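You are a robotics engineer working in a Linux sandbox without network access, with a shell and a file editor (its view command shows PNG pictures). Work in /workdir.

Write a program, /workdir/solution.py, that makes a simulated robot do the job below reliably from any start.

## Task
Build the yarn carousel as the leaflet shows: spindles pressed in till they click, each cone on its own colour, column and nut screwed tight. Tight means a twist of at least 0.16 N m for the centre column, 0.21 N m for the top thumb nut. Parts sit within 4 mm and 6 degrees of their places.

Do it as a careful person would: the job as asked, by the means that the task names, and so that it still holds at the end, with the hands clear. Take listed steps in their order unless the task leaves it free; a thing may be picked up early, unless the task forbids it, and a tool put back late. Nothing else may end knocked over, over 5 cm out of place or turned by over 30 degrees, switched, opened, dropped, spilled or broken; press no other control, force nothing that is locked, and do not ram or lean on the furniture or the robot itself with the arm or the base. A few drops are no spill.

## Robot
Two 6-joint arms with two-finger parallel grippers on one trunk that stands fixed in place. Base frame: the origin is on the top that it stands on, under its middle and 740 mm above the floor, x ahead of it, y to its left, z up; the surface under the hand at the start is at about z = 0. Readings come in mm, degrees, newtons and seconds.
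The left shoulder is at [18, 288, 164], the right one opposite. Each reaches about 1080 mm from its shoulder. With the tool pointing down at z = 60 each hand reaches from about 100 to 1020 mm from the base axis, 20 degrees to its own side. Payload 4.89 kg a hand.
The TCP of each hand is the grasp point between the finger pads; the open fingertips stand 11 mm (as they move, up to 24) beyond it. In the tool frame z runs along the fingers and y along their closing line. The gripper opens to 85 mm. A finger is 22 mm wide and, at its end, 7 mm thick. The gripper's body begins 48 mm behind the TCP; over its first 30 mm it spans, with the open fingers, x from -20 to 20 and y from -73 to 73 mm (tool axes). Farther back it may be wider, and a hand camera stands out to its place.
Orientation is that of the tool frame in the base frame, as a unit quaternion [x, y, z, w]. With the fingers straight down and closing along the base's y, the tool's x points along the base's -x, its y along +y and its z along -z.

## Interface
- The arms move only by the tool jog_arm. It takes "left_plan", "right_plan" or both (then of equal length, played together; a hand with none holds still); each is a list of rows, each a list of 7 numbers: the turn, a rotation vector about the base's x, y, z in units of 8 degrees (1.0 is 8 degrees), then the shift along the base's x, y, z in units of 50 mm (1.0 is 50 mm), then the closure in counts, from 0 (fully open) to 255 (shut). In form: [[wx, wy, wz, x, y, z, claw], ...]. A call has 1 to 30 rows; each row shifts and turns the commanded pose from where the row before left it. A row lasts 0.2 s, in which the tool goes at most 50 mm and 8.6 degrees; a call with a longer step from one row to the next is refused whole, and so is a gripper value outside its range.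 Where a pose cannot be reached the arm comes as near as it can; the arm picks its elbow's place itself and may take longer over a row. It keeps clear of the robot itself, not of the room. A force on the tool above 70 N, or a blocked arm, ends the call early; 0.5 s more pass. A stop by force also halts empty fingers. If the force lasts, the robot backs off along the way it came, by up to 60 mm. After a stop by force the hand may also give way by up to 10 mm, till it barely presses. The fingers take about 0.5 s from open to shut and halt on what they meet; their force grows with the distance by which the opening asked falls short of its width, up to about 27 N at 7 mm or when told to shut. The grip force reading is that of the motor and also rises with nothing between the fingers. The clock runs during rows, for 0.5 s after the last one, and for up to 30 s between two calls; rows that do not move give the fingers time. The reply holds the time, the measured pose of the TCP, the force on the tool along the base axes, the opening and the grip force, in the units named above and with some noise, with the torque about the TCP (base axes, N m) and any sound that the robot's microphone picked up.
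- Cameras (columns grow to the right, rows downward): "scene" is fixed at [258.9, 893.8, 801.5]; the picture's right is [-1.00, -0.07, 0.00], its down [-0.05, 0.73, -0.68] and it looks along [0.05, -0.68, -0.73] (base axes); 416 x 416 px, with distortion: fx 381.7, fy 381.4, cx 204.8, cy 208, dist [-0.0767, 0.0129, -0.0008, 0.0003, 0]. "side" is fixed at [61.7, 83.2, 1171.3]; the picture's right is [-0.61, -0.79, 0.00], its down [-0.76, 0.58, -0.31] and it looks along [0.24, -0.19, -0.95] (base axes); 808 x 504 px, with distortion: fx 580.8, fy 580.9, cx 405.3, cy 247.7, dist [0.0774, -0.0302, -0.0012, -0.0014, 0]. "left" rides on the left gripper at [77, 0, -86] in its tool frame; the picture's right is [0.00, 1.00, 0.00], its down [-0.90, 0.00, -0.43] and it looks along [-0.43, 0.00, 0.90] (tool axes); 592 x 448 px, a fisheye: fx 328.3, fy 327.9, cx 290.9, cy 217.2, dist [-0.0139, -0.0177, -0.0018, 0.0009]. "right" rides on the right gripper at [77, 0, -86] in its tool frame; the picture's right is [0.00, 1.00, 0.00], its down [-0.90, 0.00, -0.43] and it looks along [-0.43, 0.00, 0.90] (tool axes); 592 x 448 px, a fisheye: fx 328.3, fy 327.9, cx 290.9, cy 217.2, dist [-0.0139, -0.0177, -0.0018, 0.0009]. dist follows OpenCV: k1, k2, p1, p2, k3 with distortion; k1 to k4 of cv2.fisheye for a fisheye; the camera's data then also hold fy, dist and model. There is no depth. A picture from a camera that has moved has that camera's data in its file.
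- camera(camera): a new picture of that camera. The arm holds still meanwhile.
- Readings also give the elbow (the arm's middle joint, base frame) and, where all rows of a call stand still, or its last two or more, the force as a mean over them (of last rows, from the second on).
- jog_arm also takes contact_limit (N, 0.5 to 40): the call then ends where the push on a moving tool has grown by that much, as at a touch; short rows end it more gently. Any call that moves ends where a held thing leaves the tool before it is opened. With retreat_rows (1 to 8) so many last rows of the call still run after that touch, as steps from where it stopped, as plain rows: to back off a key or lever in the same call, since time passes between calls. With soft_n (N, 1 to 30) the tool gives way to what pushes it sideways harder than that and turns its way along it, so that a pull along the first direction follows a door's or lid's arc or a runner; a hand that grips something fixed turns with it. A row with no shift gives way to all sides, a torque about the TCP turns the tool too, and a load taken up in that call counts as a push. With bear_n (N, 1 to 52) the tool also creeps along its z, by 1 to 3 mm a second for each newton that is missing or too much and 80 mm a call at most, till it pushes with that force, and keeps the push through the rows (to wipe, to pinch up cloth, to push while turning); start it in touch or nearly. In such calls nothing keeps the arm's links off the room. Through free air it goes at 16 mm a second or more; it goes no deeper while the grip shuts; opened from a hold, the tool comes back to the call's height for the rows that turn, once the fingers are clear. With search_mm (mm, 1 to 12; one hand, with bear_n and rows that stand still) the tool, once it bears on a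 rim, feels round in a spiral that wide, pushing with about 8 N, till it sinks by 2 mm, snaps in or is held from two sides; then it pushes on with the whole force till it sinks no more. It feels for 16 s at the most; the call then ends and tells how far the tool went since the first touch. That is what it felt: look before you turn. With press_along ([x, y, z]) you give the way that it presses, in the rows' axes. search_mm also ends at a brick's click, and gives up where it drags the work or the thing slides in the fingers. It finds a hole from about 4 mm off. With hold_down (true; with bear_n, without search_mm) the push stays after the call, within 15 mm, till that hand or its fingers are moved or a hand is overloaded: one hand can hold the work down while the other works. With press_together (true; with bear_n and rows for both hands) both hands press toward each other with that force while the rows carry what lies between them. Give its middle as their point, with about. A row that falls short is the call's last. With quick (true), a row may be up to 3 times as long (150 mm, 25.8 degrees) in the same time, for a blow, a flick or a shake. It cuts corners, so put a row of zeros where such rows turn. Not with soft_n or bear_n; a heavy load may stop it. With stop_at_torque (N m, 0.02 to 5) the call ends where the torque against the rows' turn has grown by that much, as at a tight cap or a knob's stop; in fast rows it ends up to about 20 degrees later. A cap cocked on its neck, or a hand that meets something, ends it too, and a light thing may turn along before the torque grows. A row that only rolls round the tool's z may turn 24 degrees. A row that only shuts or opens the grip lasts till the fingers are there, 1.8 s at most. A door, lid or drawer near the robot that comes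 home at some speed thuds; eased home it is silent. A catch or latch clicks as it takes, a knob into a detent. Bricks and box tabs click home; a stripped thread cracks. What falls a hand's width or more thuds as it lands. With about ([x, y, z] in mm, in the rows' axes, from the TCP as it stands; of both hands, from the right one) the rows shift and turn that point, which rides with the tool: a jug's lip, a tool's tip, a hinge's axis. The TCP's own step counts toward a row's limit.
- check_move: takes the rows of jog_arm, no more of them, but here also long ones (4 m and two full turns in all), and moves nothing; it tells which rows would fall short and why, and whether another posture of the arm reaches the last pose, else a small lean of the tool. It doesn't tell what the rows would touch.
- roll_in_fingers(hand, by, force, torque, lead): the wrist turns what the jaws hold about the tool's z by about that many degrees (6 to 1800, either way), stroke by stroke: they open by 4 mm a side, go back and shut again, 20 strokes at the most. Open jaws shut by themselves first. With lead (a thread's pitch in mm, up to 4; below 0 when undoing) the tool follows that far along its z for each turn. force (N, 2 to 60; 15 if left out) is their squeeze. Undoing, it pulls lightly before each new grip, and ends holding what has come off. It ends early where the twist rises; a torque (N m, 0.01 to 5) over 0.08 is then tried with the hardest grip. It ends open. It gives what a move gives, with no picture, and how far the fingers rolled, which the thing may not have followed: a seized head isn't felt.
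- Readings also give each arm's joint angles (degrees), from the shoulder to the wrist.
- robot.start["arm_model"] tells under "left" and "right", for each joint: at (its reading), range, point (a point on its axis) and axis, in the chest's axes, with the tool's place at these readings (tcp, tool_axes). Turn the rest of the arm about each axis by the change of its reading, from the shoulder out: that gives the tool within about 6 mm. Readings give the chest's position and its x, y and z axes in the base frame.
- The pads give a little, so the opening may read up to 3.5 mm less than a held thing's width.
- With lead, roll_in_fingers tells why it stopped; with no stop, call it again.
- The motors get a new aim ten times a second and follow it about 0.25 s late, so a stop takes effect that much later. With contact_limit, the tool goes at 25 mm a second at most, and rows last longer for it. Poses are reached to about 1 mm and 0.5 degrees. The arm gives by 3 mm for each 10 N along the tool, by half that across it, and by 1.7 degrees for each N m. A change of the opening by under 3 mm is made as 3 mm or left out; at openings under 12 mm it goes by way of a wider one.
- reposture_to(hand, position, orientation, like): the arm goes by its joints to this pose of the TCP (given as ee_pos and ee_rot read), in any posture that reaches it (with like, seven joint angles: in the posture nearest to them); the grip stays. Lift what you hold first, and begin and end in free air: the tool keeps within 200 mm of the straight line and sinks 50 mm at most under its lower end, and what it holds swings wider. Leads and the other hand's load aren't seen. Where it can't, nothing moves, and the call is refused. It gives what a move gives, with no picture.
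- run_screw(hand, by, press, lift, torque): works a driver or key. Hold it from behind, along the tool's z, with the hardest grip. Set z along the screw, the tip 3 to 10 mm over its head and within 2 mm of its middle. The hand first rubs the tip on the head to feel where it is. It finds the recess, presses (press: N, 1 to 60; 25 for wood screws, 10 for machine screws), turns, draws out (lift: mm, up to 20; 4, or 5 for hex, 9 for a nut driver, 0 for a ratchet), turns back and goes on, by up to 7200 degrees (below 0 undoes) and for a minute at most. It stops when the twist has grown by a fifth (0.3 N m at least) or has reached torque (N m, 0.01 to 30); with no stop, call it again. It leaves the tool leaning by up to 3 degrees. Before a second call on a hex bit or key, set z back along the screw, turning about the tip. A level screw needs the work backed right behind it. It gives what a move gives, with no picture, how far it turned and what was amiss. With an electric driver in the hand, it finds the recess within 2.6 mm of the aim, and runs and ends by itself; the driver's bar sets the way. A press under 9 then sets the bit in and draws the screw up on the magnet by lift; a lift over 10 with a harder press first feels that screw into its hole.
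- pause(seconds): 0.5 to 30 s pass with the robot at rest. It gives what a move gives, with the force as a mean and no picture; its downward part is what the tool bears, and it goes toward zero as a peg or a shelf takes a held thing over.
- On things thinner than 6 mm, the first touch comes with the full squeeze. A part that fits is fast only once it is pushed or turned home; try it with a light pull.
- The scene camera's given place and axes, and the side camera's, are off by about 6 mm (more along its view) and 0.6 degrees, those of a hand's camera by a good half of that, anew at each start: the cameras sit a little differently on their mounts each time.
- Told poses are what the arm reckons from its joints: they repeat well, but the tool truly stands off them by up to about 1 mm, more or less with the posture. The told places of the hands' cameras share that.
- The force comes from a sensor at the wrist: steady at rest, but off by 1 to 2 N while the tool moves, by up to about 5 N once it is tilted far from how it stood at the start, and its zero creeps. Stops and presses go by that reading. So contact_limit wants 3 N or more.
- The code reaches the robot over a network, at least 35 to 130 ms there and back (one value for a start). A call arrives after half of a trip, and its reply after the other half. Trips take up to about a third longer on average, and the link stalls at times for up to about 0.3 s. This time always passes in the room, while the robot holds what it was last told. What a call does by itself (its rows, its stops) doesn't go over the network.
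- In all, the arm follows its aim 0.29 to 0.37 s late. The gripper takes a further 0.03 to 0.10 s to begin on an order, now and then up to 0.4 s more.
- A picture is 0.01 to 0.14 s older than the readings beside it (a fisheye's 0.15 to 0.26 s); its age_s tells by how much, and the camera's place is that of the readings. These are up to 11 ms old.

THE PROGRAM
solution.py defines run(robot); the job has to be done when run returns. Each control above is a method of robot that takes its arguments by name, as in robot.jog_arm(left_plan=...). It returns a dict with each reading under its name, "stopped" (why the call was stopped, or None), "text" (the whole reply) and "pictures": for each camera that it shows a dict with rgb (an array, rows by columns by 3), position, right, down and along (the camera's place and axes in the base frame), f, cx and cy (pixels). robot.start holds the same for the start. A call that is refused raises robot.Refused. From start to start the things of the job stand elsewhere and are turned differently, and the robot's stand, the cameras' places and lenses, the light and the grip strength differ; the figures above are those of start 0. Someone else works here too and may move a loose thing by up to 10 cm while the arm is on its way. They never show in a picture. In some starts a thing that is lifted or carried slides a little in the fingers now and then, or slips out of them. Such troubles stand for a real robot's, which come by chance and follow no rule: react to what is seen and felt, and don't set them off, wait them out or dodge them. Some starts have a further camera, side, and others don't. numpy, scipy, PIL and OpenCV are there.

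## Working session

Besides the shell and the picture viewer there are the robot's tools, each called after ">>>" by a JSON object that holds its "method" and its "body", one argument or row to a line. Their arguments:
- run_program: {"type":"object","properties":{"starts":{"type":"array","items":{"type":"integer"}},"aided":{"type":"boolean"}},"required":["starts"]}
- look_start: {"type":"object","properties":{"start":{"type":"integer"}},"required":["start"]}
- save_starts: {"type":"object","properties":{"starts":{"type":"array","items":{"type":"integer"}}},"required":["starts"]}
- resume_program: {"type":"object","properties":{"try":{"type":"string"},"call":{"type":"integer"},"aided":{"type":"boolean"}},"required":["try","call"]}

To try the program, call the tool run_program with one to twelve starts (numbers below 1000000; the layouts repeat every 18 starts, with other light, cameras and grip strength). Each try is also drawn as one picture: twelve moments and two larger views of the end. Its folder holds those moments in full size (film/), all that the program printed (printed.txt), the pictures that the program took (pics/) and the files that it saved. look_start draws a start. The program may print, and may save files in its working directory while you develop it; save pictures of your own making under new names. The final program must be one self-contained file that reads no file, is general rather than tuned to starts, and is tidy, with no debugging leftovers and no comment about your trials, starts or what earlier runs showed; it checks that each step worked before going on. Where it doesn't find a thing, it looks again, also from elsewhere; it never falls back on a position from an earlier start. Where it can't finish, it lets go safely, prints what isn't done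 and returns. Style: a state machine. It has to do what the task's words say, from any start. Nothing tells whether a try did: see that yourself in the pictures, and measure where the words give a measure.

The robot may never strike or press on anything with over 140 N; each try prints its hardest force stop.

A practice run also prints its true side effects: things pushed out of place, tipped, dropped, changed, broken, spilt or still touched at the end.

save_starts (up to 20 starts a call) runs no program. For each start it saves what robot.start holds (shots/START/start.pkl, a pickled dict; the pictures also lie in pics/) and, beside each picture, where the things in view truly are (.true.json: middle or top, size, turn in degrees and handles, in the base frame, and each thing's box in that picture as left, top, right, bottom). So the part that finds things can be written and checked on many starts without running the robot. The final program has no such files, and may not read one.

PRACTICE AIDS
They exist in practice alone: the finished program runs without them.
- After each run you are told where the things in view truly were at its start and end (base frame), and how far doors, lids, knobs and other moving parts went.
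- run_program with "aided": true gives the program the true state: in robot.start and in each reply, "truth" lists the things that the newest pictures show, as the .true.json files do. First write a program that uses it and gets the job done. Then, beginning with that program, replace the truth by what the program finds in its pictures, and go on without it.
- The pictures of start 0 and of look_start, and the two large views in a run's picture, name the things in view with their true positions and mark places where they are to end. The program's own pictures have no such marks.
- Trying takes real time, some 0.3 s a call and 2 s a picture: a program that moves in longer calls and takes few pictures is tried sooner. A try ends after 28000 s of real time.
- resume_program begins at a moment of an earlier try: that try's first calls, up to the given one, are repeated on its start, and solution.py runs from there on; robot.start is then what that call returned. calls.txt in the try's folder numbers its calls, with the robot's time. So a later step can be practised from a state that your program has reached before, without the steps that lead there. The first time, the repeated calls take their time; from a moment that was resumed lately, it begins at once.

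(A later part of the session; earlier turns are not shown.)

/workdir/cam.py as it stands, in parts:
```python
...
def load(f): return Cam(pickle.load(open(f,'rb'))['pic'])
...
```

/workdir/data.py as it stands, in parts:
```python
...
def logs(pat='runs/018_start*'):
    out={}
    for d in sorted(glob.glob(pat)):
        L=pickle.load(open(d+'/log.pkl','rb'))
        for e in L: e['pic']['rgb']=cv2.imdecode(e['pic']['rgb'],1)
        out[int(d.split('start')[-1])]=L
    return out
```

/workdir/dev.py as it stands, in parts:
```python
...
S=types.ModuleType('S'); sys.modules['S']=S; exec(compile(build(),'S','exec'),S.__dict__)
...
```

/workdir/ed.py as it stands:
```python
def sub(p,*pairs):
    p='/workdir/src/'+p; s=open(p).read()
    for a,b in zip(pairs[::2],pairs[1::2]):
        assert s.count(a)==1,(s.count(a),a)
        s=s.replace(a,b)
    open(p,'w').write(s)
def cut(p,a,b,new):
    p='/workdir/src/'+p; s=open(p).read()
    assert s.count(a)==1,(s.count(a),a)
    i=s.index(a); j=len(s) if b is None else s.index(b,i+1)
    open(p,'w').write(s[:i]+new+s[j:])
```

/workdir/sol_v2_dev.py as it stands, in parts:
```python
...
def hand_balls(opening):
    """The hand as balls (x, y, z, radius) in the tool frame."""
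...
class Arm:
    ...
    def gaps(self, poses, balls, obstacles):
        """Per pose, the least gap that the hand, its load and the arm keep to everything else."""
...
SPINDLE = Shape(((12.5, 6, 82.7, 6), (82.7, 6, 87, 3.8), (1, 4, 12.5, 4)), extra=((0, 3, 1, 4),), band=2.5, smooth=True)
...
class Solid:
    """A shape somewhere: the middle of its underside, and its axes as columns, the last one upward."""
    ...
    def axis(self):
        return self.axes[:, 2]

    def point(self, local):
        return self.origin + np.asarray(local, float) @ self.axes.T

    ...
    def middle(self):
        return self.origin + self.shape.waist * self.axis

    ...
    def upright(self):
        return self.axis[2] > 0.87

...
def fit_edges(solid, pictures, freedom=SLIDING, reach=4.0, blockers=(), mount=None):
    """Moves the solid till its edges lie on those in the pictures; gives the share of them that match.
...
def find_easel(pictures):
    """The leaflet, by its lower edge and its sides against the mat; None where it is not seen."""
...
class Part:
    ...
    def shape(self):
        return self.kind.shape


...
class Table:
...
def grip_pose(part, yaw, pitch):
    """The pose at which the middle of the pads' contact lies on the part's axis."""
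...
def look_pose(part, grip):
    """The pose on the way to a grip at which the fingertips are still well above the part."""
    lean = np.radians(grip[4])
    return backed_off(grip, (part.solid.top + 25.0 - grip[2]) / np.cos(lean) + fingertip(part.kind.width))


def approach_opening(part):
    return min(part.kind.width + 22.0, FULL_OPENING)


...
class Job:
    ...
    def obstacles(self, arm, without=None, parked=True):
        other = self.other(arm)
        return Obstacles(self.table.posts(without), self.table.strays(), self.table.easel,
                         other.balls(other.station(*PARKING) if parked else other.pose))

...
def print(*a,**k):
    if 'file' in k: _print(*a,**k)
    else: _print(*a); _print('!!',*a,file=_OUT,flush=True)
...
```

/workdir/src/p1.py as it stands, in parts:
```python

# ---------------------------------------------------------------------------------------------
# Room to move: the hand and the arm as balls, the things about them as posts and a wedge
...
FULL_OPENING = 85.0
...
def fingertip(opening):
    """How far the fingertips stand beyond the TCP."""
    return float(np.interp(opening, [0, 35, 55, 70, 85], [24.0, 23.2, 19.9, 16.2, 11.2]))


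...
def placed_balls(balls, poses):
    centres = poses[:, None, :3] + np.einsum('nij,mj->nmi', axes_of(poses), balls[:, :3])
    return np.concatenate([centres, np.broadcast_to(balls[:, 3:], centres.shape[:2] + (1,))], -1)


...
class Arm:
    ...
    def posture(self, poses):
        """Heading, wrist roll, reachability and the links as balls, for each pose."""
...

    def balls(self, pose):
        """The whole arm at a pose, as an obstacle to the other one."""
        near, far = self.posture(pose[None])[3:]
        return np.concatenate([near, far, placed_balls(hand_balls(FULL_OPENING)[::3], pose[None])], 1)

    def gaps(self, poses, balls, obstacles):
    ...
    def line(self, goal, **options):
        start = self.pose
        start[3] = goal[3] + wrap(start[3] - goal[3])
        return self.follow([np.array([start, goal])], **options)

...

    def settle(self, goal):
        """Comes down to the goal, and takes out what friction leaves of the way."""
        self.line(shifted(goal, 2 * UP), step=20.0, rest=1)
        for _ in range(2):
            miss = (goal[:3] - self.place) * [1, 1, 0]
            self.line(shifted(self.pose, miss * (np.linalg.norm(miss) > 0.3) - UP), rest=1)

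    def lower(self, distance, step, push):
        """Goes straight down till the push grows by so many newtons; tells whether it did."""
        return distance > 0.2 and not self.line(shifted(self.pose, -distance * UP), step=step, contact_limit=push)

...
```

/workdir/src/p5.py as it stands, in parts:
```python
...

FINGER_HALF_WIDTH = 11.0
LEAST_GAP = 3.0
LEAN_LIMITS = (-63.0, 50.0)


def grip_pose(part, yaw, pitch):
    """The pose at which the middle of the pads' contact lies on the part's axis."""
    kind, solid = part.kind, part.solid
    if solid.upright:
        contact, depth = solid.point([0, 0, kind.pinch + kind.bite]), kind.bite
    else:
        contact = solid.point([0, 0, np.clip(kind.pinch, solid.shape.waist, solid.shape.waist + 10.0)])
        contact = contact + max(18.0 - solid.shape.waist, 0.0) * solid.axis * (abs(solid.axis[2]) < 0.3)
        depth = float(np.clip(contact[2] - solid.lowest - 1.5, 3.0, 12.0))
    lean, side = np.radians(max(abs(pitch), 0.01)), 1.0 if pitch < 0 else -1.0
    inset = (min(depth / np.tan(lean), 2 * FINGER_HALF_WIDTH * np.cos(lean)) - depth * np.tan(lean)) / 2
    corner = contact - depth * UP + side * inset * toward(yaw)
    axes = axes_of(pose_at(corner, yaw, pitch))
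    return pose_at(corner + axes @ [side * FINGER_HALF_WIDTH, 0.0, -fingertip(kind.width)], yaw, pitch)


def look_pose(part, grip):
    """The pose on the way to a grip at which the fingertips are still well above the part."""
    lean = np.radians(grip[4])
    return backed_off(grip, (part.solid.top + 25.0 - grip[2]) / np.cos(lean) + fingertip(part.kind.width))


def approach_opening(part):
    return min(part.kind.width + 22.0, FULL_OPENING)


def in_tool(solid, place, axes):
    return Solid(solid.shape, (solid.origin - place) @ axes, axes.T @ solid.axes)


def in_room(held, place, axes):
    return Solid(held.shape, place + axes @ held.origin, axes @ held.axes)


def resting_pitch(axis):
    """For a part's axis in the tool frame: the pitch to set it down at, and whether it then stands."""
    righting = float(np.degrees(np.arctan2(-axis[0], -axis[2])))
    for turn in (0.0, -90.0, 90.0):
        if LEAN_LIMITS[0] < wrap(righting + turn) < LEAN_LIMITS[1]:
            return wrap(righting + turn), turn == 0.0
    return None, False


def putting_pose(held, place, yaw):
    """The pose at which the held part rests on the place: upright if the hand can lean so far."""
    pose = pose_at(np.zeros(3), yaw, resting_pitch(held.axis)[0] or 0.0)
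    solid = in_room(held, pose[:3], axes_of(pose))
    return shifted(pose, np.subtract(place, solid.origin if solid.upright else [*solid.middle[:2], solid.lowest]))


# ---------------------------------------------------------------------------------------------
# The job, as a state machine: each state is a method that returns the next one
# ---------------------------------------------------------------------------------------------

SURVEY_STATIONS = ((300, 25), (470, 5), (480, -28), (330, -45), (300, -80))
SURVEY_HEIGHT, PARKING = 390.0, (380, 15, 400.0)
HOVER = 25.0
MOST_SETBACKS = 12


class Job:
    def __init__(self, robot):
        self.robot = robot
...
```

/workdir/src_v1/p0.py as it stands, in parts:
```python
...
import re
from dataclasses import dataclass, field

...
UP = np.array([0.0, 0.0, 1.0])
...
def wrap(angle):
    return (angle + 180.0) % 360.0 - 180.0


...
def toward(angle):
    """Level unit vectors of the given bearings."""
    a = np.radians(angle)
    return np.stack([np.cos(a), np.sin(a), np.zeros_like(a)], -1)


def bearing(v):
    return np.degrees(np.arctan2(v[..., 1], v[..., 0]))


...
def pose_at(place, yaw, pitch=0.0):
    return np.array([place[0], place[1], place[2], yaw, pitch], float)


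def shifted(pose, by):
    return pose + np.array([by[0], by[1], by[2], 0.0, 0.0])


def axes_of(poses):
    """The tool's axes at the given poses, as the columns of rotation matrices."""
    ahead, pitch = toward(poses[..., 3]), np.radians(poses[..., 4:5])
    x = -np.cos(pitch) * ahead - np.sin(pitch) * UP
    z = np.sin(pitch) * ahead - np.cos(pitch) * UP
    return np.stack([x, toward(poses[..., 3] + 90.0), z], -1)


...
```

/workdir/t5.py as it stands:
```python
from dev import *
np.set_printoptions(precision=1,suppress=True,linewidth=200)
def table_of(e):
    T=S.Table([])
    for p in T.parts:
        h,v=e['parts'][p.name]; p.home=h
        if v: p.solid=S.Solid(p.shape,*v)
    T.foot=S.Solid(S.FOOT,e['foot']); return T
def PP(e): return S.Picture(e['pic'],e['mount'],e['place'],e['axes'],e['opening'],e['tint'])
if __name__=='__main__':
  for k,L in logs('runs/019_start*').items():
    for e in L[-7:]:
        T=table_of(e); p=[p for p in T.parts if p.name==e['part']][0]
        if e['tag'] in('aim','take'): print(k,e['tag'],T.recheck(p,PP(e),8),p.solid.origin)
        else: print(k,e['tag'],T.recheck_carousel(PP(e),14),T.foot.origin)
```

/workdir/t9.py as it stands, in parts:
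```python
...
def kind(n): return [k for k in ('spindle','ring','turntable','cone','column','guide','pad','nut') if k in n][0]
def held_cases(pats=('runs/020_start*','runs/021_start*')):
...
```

```bash
cd /workdir && ls shots | head -30 | tr '\n' ' '; ls runs/021_start30; cat > t12.py <<'E'
from t5 import *
import re
class FR:
    class Refused(Exception): pass
    def __init__(s): s.start=pickle.load(open(sorted(glob.glob('shots/*/start.pkl'))[0],'rb'))
def job_of(e,L):
    J=S.Job(FR()); T=J.table
    for p in T.parts:
        h,v=e['parts'][p.name]; p.home=h
        if v: p.solid=S.Solid(p.shape,*v)
    T.foot=S.Solid(S.FOOT,e['foot']); return J
if __name__=='__main__':
  for d in sorted(glob.glob('runs/021_start*')):
    k=int(d.split('start')[-1]); L=logs(d)[k]
    if k in(27,37): continue
    pics=[PP(e) for e in L if e['tag']=='first_survey']
    T0=S.Table(S.Job(FR()).arms); T0.easel=S.find_easel(pics)
    seen=set(); out=[]
    for e in L:
        if e['tag']=='aim' and e['part'] not in seen:
            seen.add(e['part']); pitch=np.degrees(np.arccos(-e['axes'][2,2]))
            if pitch>8:
                J=job_of(e,L); J.table.easel=T0.easel; p=J.part=[p for p in J.table.parts if p.name==e['part']][0]
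                balls=np.vstack([S.hand_balls(S.approach_opening(p)),S.hand_balls(p.kind.width)[7:]])
                grips=np.array([S.grip_pose(p,y,0.) for y in np.arange(0,360,15.)]); looks=np.array([S.look_pose(p,g) for g in grips])
                g=[np.min([a.gaps(q,balls,J.obstacles(a,p)) for q in (grips,(grips+looks)/2,looks)],0).max() for a in J.arms]
                out.append(f"{p.name[:10]} {p.solid.origin[:2].round()} p{pitch:.0f} gap{np.round(g)}")
    print(k,'; '.join(out))
E
python3 t12.py; grep -h "check" runs/021_start3[0-5]/trace.txt | sed 's/[0-9]\+/N/g' | sort | uniq -c | sort -rn | head -8
```

```text
0 1 10 11 12 13 14 15 16 17 2 3 4 5 6 7 8 9 calls.txt
film
film.png
log.pkl
pics
printed.txt
solution.py
trace.txt
28 turntable [234. 299.] p15 gap[ -2. -34.]; red cone [105.  29.] p15 gap[0. 0.]; felt pad [ 248. -451.] p15 gap[  -1. -100.]
29 thrust rin [207. 266.] p15 gap[-100.  -51.]; yellow con [ 187. -344.] p30 gap[ -66. -100.]; blue cone [ 168. -240.] p15 gap[-56.   8.]; felt pad [ 255. -505.] p15 gap[-100. -100.]
30 thrust rin [247. 468.] p15 gap[-100. -100.]; yellow con [ 256. -299.] p15 gap[-12.  14.]; thumb nut [ 212. -388.] p30 gap[ -50. -100.]
31 felt pad [ 295. -418.] p15 gap[23. -5.]
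32 thrust rin [252. 273.] p15 gap[ -1. -11.]; yellow con [ 202. -528.] p15 gap[-100.  -17.]; purple con [ 151. -210.] p15 gap[-32.  13.]; felt pad [  58. -164.] p15 gap[-9. 14.]
33 thrust rin [264. 429.] p15 gap[-100.   -0.]; turntable [110. 209.] p15 gap[ -1. -42.]; thumb nut [ 232. -457.] p15 gap[  -8. -100.]
34 red cone [ 218. -318.] p15 gap[-45.   8.]; green cone [ 138. -537.] p30 gap[-100. -100.]; thumb nut [ 207. -418.] p30 gap[ -46. -100.]
35 thrust rin [250. 441.] p15 gap[-100.   -6.]; thumb nut [ 198. -361.] p30 gap[ -55. -100.]
36 turntable [250. 345.] p15 gap[ -2. -10.]; orange con [ 135. -294.] p30 gap[ -99. -100.]; yellow con [ 633. -177.] p15 gap[6. 6.]; green cone [ 253. -335.] p15 gap[-13.   8.]
38 thrust rin [236. 394.] p30 gap[-100.  -32.]; turntable [131. 215.] p15 gap[ -1. -43.]; blue cone [ 237. -328.] p15 gap[-29.   8.]; thumb nut [ 259. -483.] p15 gap[-100. -100.]
     12       check ["right hand would fall short: row N (row N: the arm would meet the robot's body; short by N.N mm and N.N degrees; no clear postur"]
      1       check ["right hand would fall short: row N, N, N (row N: the arm would meet the robot's body; short by N.N mm and N.N degrees; no clea"]
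```

```bash
cd /workdir && cp -r src src_v2 && cat > e1.py <<'E'
from ed import *
sub('p0.py','from dataclasses import dataclass, field','from dataclasses import dataclass, field, replace')
sub('p1.py','''    def balls(self, pose):
        """The whole arm at a pose, as an obstacle to the other one."""
        near, far = self.posture(pose[None])[3:]
        return np.concatenate([near, far, placed_balls(hand_balls(FULL_OPENING)[::3], pose[None])], 1)
''','''    def balls(self, pose, hand):
        """The whole arm at a pose, as an obstacle to the other one."""
        near, far = self.posture(pose[None])[3:]
        return np.concatenate([near, far, placed_balls(np.vstack([hand[:7], hand[7::3]]), pose[None])], 1)
''')
cut('p1.py','    def settle(self, goal):','    def lower(','''    def settle(self, goal, tip):
        """Comes down to the goal, and takes out what friction leaves of the way for a point of the tool frame."""
        self.line(shifted(goal, 2 * UP), step=20.0, rest=1)
        for _ in range(2):
            miss = (goal[:3] + axes_of(goal) @ tip - self.place - self.axes @ tip) * [1, 1, 0]
            self.line(shifted(self.pose, miss * (np.linalg.norm(miss) > 0.3) - UP), rest=1)

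''')
cut('p5.py','FINGER_HALF_WIDTH = 11.0','def look_pose(','''FINGER_HALF_WIDTH = 11.0
LEAST_GAP = 3.0
LEAN_LIMITS = (-63.0, 50.0)

# What comes next for a held part, by how it sits in the fingers, and the cost of taking it so.
MOUNT, STAND_UP, HAND_OVER, LAY_DOWN = 'mount', 'stand up', 'hand over', 'lay down'
HANDLING_COSTS = {MOUNT: 0.0, STAND_UP: 25.0, HAND_OVER: 30.0, LAY_DOWN: 250.0, None: np.inf}


def grip_pose(part, yaw, pitch, along=0.0):
    """The pose at which the middle of the pads' contact lies on the part's axis; so far along a fallen one."""
    kind, solid = part.kind, part.solid
    if solid.upright:
        contact, depth = solid.point([0, 0, kind.pinch + kind.bite]), kind.bite
    else:
        contact = solid.point([0, 0, along])
        depth = float(np.clip(contact[2] - solid.lowest - 1.5, 3.0, 12.0))
    lean, side = np.radians(max(abs(pitch), 0.01)), 1.0 if pitch < 0 else -1.0
    inset = (min(depth / np.tan(lean), 2 * FINGER_HALF_WIDTH * np.cos(lean)) - depth * np.tan(lean)) / 2
    corner = contact - depth * UP + side * inset * toward(yaw)
    axes = axes_of(pose_at(corner, yaw, pitch))
    return pose_at(corner + axes @ [side * FINGER_HALF_WIDTH, 0.0, -fingertip(kind.width)], yaw, pitch)


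def possible_grips(part):
    solid = part.solid
    if solid.upright:
        ways = (np.arange(0.0, 360.0, 15.0), (0.0, -15.0, -30.0, -45.0))
    else:
        yaws = bearing(solid.axis) + np.arange(0.0, 360.0, 15.0 if solid.axis[2] < -0.95 else 180.0)
        ways = (yaws, np.arange(-60.0, 46.0, 7.5), np.arange(18.0, max(solid.shape.drums[0][2] - 5.0, 19.0), 9.0))
    return np.array([grip_pose(part, *way) for way in itertools.product(*ways)])


''')
cut('p5.py','def approach_opening(part):','# -----------------------------------','''def approach_opening(part):
    lying = part.solid is not None and not part.solid.upright
    return min(part.kind.width + (14.0 if lying else 22.0), FULL_OPENING)


def in_tool(solid, place, axes):
    return Solid(solid.shape, (solid.origin - place) @ axes, axes.T @ solid.axes)


def in_room(held, place, axes):
    return Solid(held.shape, place + axes @ held.origin, axes @ held.axes)


def pinched(solid, place, axes):
    """A solid in the tool frame, once the pads have drawn it midway between them."""
    held = in_tool(solid, place, axes)
    squaring = Rotation.align_vectors([held.axis * [1, 0, 1]], [held.axis])[0].as_matrix()
    return Solid(held.shape, held.origin * [1, 0, 1], squaring @ held.axes)


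def hold_height(held):
    """How far along a held part's axis the fingertips lie."""
    return float((20.0 * UP - held.origin) @ held.axis)


def righting_pitch(held):
    """The pitch at which a held part stands upright."""
    return float(np.degrees(np.arctan2(-held.axis[0], -held.axis[2])))


def resting_pitch(held):
    """The pitch at which a held part can be set down on the mat, and whether it then stands."""
    for turn in (-90.0, 90.0) if held.shape is SPINDLE else (0.0, -90.0, 90.0):
        pitch = wrap(righting_pitch(held) + turn)
        if LEAN_LIMITS[0] < pitch < LEAN_LIMITS[1]:
            return pitch, turn == 0.0
    return None, False


def handling(kind, held):
    righting, (resting, stands) = righting_pitch(held), resting_pitch(held)
    if abs(righting) <= (48.0 if held.shape is SPINDLE and hold_height(held) > 45.0 else 10.0):
        return MOUNT
    if held.shape.height > 60.0 and 72.0 < righting < 112.0 and hold_height(held) < kind.pinch - 8.0:
        return HAND_OVER
    return STAND_UP if stands else None if resting is None else LAY_DOWN


def awkwardness(kind, held):
    """The cost of holding a part so."""
    plan = handling(kind, held)
    if plan in (STAND_UP, LAY_DOWN):
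        pitch = resting_pitch(held)[0]
        return HANDLING_COSTS[plan] + 0.02 * pitch ** 2 + max(pitch - 10.0, 0.0)
    return HANDLING_COSTS[plan] + (0.3 * abs(hold_height(held) - 30.0) if plan is HAND_OVER else 0.0)


def putting_pose(held, place, yaw, pitch):
    """The pose at which the held part rests on the place."""
    pose = pose_at(np.zeros(3), yaw, pitch)
    solid = in_room(held, pose[:3], axes_of(pose))
    return shifted(pose, np.subtract(place, solid.origin if solid.upright else [*solid.middle[:2], solid.lowest]))


def refitted(kind, held, picture):
    """How a part sits in the fingers by a picture; a slide or a tilt counts only where it shows plainly."""
    place, axes = picture.tcp, picture.tool_axes
    pads = place + axes[:, 2] * (fingertip(kind.width) - 0.5 * kind.bite)

    def fit(slide, tilt, loose):
        guess = in_room(held, place - slide * UP, axes)
        turn = Rotation.from_rotvec(np.radians(tilt) * axes[:, 1]).as_matrix()
        guess = Solid(guess.shape, pads + turn @ (guess.origin - pads), turn @ guess.axes)
        tip = np.r_[np.cross(axes[:, 1], guess.origin - pads), axes[:, 1]]
        freedom = np.array([np.r_[0.25 * axes[:, 0], 0, 0, 0], np.r_[0.4 * axes[:, 1], 0, 0, 0],
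                            np.r_[(0.2 + loose) * UP, 0, 0, 0], 0.03 * loose * tip, np.r_[0, 0, 0, 0.1 * guess.axis]]).T
        return fit_edges(guess, [picture], freedom, reach=3.0 + 2.0 * loose), guess

    share, best = fit(0.0, 0.0, False)
    slides = [(slide, 0.0, False) for slide in np.arange(1.5, 16.0, 1.5)]
    tilts = [(slide, tilt, True) for slide in (0.0, 6.0) for tilt in (0.0, -7.0, 7.0, -15.0, 15.0, -25.0, 25.0)]
    for guesses in (slides, tilts):
        if share < 0.75:
            other_share, other = max((fit(*guess) for guess in guesses), key=lambda found: found[0])
            if other_share > max(share + 0.15, 0.68):
                share, best = other_share, other
    return in_tool(best, place, axes) if share > 0.4 else held


''')
E
python3 e1.py && cat > t13.py <<'E'
from t9 import *
R={}
for k,i,e,p,s,t in held_cases():
    if k==37 and i>62: continue
    h=S.Solid(p.shape,*e['held']); s2=S.in_room(S.refitted(p.kind,h,PP(e)),e['place'],e['axes'])
    c,c2=[q.point([0,0,p.shape.height/2]) for q in (s,s2)]
    tl=lambda q:np.degrees(np.arccos(min(q.axis[2],1)))
    d=(s2.origin-s.origin)@e['axes']
    if t is None:
        if np.linalg.norm(d)>2: print(k,i,p.name,'no truth; refit moved',d)
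        continue
    a=(t['centre']-c)@e['axes']; b=(t['centre']-c2)@e['axes']
    if np.linalg.norm(a)>2.8 or np.linalg.norm(b)>2.8 or np.linalg.norm(d)>2 or abs(t['tilt']-tl(s))>2 or abs(t['tilt']-tl(s2))>2: print(k,i,e['tag'],p.name,'truth-prior',a,'truth-refit',b,'tilt',t['tilt'],round(tl(s),1),round(tl(s2),1))
    else: R.setdefault(kind(p.name),[]).append(np.r_[a,b,d])
for n,v in R.items(): v=np.array(v); print(n,len(v),np.median(v,0),v.std(0))
E
time python3 t13.py
```

```text
25 43 align spindle on yellow truth-prior [-0.7 -0.7  0.5] truth-refit [ 1.1  0.6 -6.1] tilt 0 0.3 4.4
28 27 set_down turntable truth-prior [-2.5 -0.1  4.3] truth-refit [-0.6 -0.1  0. ] tilt 1 0.2 0.2
28 62 align red cone truth-prior [-1.3  0.   2.9] truth-refit [-0.9 -0.3 -1.4] tilt 0 0.2 0.2
28 74 align green cone truth-prior [-2.3 -0.6  5.1] truth-refit [-2.3 -0.4  0.6] tilt 0 0.2 0.2
28 75 align green cone truth-prior [-1.9 -0.2  6.8] truth-refit [-1.4  0.4 -0.5] tilt 0 0.2 0.2
28 127 thumb nut no truth; refit moved [-3.2  0.1  0.1]
30 91 align felt pad truth-prior [ 1.1  0.3 -0.2] truth-refit [ 1.4  0.6 -2.2] tilt 0 0.3 1.1
31 45 spindle on blue no truth; refit moved [-6.  -0.4  6.1]
31 73 align purple cone truth-prior [1.2 0.4 0. ] truth-refit [ 1.2  1.9 -1.5] tilt 0 0.5 0.5
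31 82 set_down yarn guide truth-prior [ 2.7 -0.5 -0.3] truth-refit [ 2.6  0.  -1.8] tilt 0 0.3 0.3
32 44 align spindle on green truth-prior [-1.5 -0.1 -0.3] truth-refit [-1.2 -1.2  1.2] tilt 0 0.2 0.5
33 48 align spindle on green truth-prior [-1.1 -0.1 -0. ] truth-refit [-0.6 -0.6  2. ] tilt 0 0.1 1.1
33 52 spindle on blue no truth; refit moved [-1.4  0.5 -1.6]
33 101 thumb nut no truth; refit moved [-2.1  0.3 -2.5]
34 64 align yellow cone truth-prior [0.2 0.1 2.6] truth-refit [-0.1 -0.3 -0.6] tilt 0 0.2 0.2
34 96 thumb nut no truth; refit moved [-1.4  0.1  2.6]
36 57 align red cone truth-prior [-2.3  0.7 -0.4] truth-refit [-2.5  1.4 -0.5] tilt 1 0.6 0.6
37 33 align turntable truth-prior [-0.6 -0.  -0.7] truth-refit [-0.6  0.5 -0.9] tilt 5 0.1 5.1
37 45 align spindle on yellow truth-prior [-0.6 -0.3 -0.3] truth-refit [ 1.   1.2 -6.2] tilt 0 0.3 2.9
37 57 align spindle on yellow truth-prior [ -7.6   0.  -19.9] truth-refit [ -7.6   0.2 -19.9] tilt 30 0.0 0.0
37 58 align spindle on yellow truth-prior [ -6.4  -0.2 -20. ] truth-refit [ -6.4  -0.2 -20. ] tilt 30 0.4 0.4
38 44 align spindle on yellow truth-prior [-1.9 -0.1 -0.7] truth-refit [-1.  -0.6  0.7] tilt 1 0.4 1.8
38 48 align spindle on green truth-prior [-1.9 -0.2 -0.4] truth-refit [-1.3 -0.5  1.2] tilt 0 0.2 1.5
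38 52 spindle on blue no truth; refit moved [-2.1  0.5 -1.2]
38 56 spindle on purple no truth; refit moved [-1.7  0.7 -1. ]
38 100 thumb nut no truth; refit moved [2.6 0.3 1.2]
ring 23 [ 0.3  0.  -0.3  0.1  0.2 -0.5  0.1 -0.   0. ] [0.7 0.4 0.3 0.7 0.6 0.4 0.2 0.4 0.3]
turntable 21 [-0.3 -0.1 -0.6 -0.5  0.2 -0.3  0.2 -0.1 -0.3] [0.6 0.4 0.3 0.6 0.7 0.3 0.4 0.4 0.1]
spindle 51 [-0.1  0.   0.1 -0.1  0.1  0.1 -0.  -0.1 -0. ] [0.9 0.3 0.4 0.9 0.7 0.4 0.2 0.6 0.4]
cone 84 [-0.2  0.   0.  -0.3  0.3 -0.   0.  -0.3  0. ] [1.  0.3 0.4 1.  0.9 0.5 0.3 0.7 0.5]
column 13 [-0.2  0.2 -0.4 -0.3  0.3 -0.4  0.1 -0.1  0. ] [0.7 0.4 0.3 0.7 0.5 0.3 0.1 0.5 0. ]
guide 12 [-0.1  0.1 -0.5 -0.2  0.3 -0.6  0.1 -0.2  0. ] [0.9 0.2 0.2 0.8 0.5 0.3 0.2 0.4 0.1]
pad 15 [ 0.2  0.  -0.2  0.4  0.2 -0.2  0.   0.   0. ] [1.  0.3 0.5 1.  0.3 0.5 0.1 0.1 0. ]
real	0m38.454s
user	0m36.883s
sys	0m1.602s
```

```bash
cd /workdir && cat > e2.py <<'E'
from ed import *
cut('p5.py','def refitted(','# -----------------------------------','''def refitted(kind, held, picture, may_tilt):
    """How a part sits in the fingers by a picture; a slide or a tilt counts only where it shows plainly."""
    place, axes = picture.tcp, picture.tool_axes
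    pads = place + axes[:, 2] * (fingertip(kind.width) - 0.5 * kind.bite)

    def fit(last, slide, tilt, loose):
        turn = Rotation.from_rotvec(np.radians(tilt) * axes[:, 1]).as_matrix()
        guess = Solid(last.shape, pads + turn @ (last.origin - slide * UP - pads), turn @ last.axes)
        tip = np.r_[np.cross(axes[:, 1], guess.origin - pads), axes[:, 1]]
        freedom = np.array([np.r_[0.25 * axes[:, 0], 0, 0, 0], np.r_[0.4 * axes[:, 1], 0, 0, 0], np.r_[0.2 * UP, 0, 0, 0],
                            0.03 * loose * tip, np.r_[0, 0, 0, 0.1 * guess.axis]]).T
        return fit_edges(guess, [picture], freedom, reach=3.0 + 2.0 * loose), guess

    last = in_room(held, place, axes)
    share, best = fit(last, 0.0, 0.0, False)
    slides = [(slide, 0.0, False) for slide in np.arange(1.5, 16.0, 1.5)]
    tilts = [(0.0, tilt, True) for tilt in np.arange(-30.0, 31.0, 6.0)]
    for changes in [slides] + [tilts] * may_tilt:
        if share < 0.75:
            other_share, other = max((fit(last, *change) for change in changes), key=lambda found: found[0])
            if other_share > max(share + 0.18, 0.68):
                share, best, last = other_share, other, other
    return in_tool(best, place, axes) if share > 0.4 else held


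''')
E
python3 e2.py; sed -i 's/PP(e)),e/PP(e),int(sys.argv[1])),e/' t13.py; python3 t13.py 0; python3 t13.py 1 | grep -v "^[a-z]"
```

```text
28 27 set_down turntable truth-prior [-2.5 -0.1  4.3] truth-refit [-0.6 -0.1  0. ] tilt 1 0.2 0.2
28 62 align red cone truth-prior [-1.3  0.   2.9] truth-refit [-0.9 -0.3 -1.4] tilt 0 0.2 0.2
28 74 align green cone truth-prior [-2.3 -0.6  5.1] truth-refit [-2.3 -0.4  0.6] tilt 0 0.2 0.2
28 75 align green cone truth-prior [-1.9 -0.2  6.8] truth-refit [-1.4  0.4 -0.5] tilt 0 0.2 0.2
31 73 align purple cone truth-prior [1.2 0.4 0. ] truth-refit [ 1.2  1.9 -1.5] tilt 0 0.5 0.5
31 82 set_down yarn guide truth-prior [ 2.7 -0.5 -0.3] truth-refit [ 2.6  0.  -1.8] tilt 0 0.3 0.3
34 64 align yellow cone truth-prior [0.2 0.1 2.6] truth-refit [-0.1 -0.3 -0.6] tilt 0 0.2 0.2
34 96 thumb nut no truth; refit moved [-1.4  0.1  2.6]
36 57 align red cone truth-prior [-2.3  0.7 -0.4] truth-refit [-2.5  1.4 -0.5] tilt 1 0.6 0.6
37 33 align turntable truth-prior [-0.6 -0.  -0.7] truth-refit [-0.6 -0.  -0.7] tilt 5 0.1 0.1
37 57 align spindle on yellow truth-prior [ -7.6   0.  -19.9] truth-refit [ -7.6   0.2 -19.9] tilt 30 0.0 0.0
37 58 align spindle on yellow truth-prior [ -6.4  -0.2 -20. ] truth-refit [ -6.4  -0.2 -20. ] tilt 30 0.4 0.4
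ring 23 [ 0.3  0.  -0.3  0.1  0.2 -0.5  0.1 -0.   0. ] [0.7 0.4 0.3 0.7 0.6 0.4 0.2 0.4 0.3]
turntable 21 [-0.3 -0.1 -0.6 -0.5  0.2 -0.3  0.2 -0.1 -0.3] [0.6 0.4 0.3 0.6 0.7 0.3 0.4 0.4 0.1]
spindle 57 [-0.2 -0.  -0.  -0.2 -0.  -0.  -0.   0.   0. ] [0.9 0.3 0.5 0.9 0.6 0.4 0.1 0.5 0.3]
cone 84 [-0.2  0.   0.  -0.3  0.2 -0.1  0.  -0.2  0. ] [1.  0.3 0.4 1.  0.9 0.4 0.3 0.7 0.3]
column 13 [-0.2  0.2 -0.4 -0.3  0.3 -0.4  0.1 -0.1  0. ] [0.7 0.4 0.3 0.7 0.5 0.3 0.1 0.5 0. ]
guide 12 [-0.1  0.1 -0.5 -0.2  0.3 -0.6  0.1 -0.2  0. ] [0.9 0.2 0.2 0.8 0.5 0.3 0.2 0.4 0.1]
pad 16 [ 0.5  0.  -0.2  0.5  0.2 -0.2  0.   0.   0. ] [1.  0.3 0.5 1.  0.3 0.5 0.1 0.1 0. ]
25 90 align purple cone truth-prior [0.5 0.1 0.4] truth-refit [ 0.4  1.6 -1.2] tilt 0 0.2 1.5
28 27 set_down turntable truth-prior [-2.5 -0.1  4.3] truth-refit [-0.6 -0.1  0. ] tilt 1 0.2 0.2
28 62 align red cone truth-prior [-1.3  0.   2.9] truth-refit [-0.9 -0.3 -1.4] tilt 0 0.2 0.2
28 74 align green cone truth-prior [-2.3 -0.6  5.1] truth-refit [-2.3 -0.4  0.6] tilt 0 0.2 0.2
28 75 align green cone truth-prior [-1.9 -0.2  6.8] truth-refit [-1.4  0.4 -0.5] tilt 0 0.2 0.2
28 127 thumb nut no truth; refit moved [-3.1  0.2 -0.1]
31 73 align purple cone truth-prior [1.2 0.4 0. ] truth-refit [ 0.9  2.1 -1.8] tilt 0 0.5 1.4
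31 82 set_down yarn guide truth-prior [ 2.7 -0.5 -0.3] truth-refit [ 2.6  0.  -1.8] tilt 0 0.3 0.3
32 56 align red cone truth-prior [-1.4 -0.2 -0.4] truth-refit [-1.3 -1.3 -0.3] tilt 0 0.2 2.8
33 80 align purple cone truth-prior [-0.6 -0.2 -0.5] truth-refit [-0.5  0.4 -0.4] tilt 0 0.2 3.3
34 56 align red cone truth-prior [-2.4  0.1 -0.1] truth-refit [-2.4 -0.2 -0. ] tilt 0 0.2 3.0
34 64 align yellow cone truth-prior [0.2 0.1 2.6] truth-refit [-0.1 -0.3 -0.6] tilt 0 0.2 0.2
34 96 thumb nut no truth; refit moved [-1.4  0.1  2.6]
36 57 align red cone truth-prior [-2.3  0.7 -0.4] truth-refit [-2.5  1.4 -0.5] tilt 1 0.6 0.6
37 33 align turntable truth-prior [-0.6 -0.  -0.7] truth-refit [-0.6  0.5 -0.8] tilt 5 0.1 5.2
37 57 align spindle on yellow truth-prior [ -7.6   0.  -19.9] truth-refit [ -7.6   0.2 -19.9] tilt 30 0.0 0.0
37 58 align spindle on yellow truth-prior [ -6.4  -0.2 -20. ] truth-refit [ -6.4  -0.2 -20. ] tilt 30 0.4 0.4
38 48 align spindle on green truth-prior [-1.9 -0.2 -0.4] truth-refit [-1.  -0.7 -0.5] tilt 0 0.2 2.5
```

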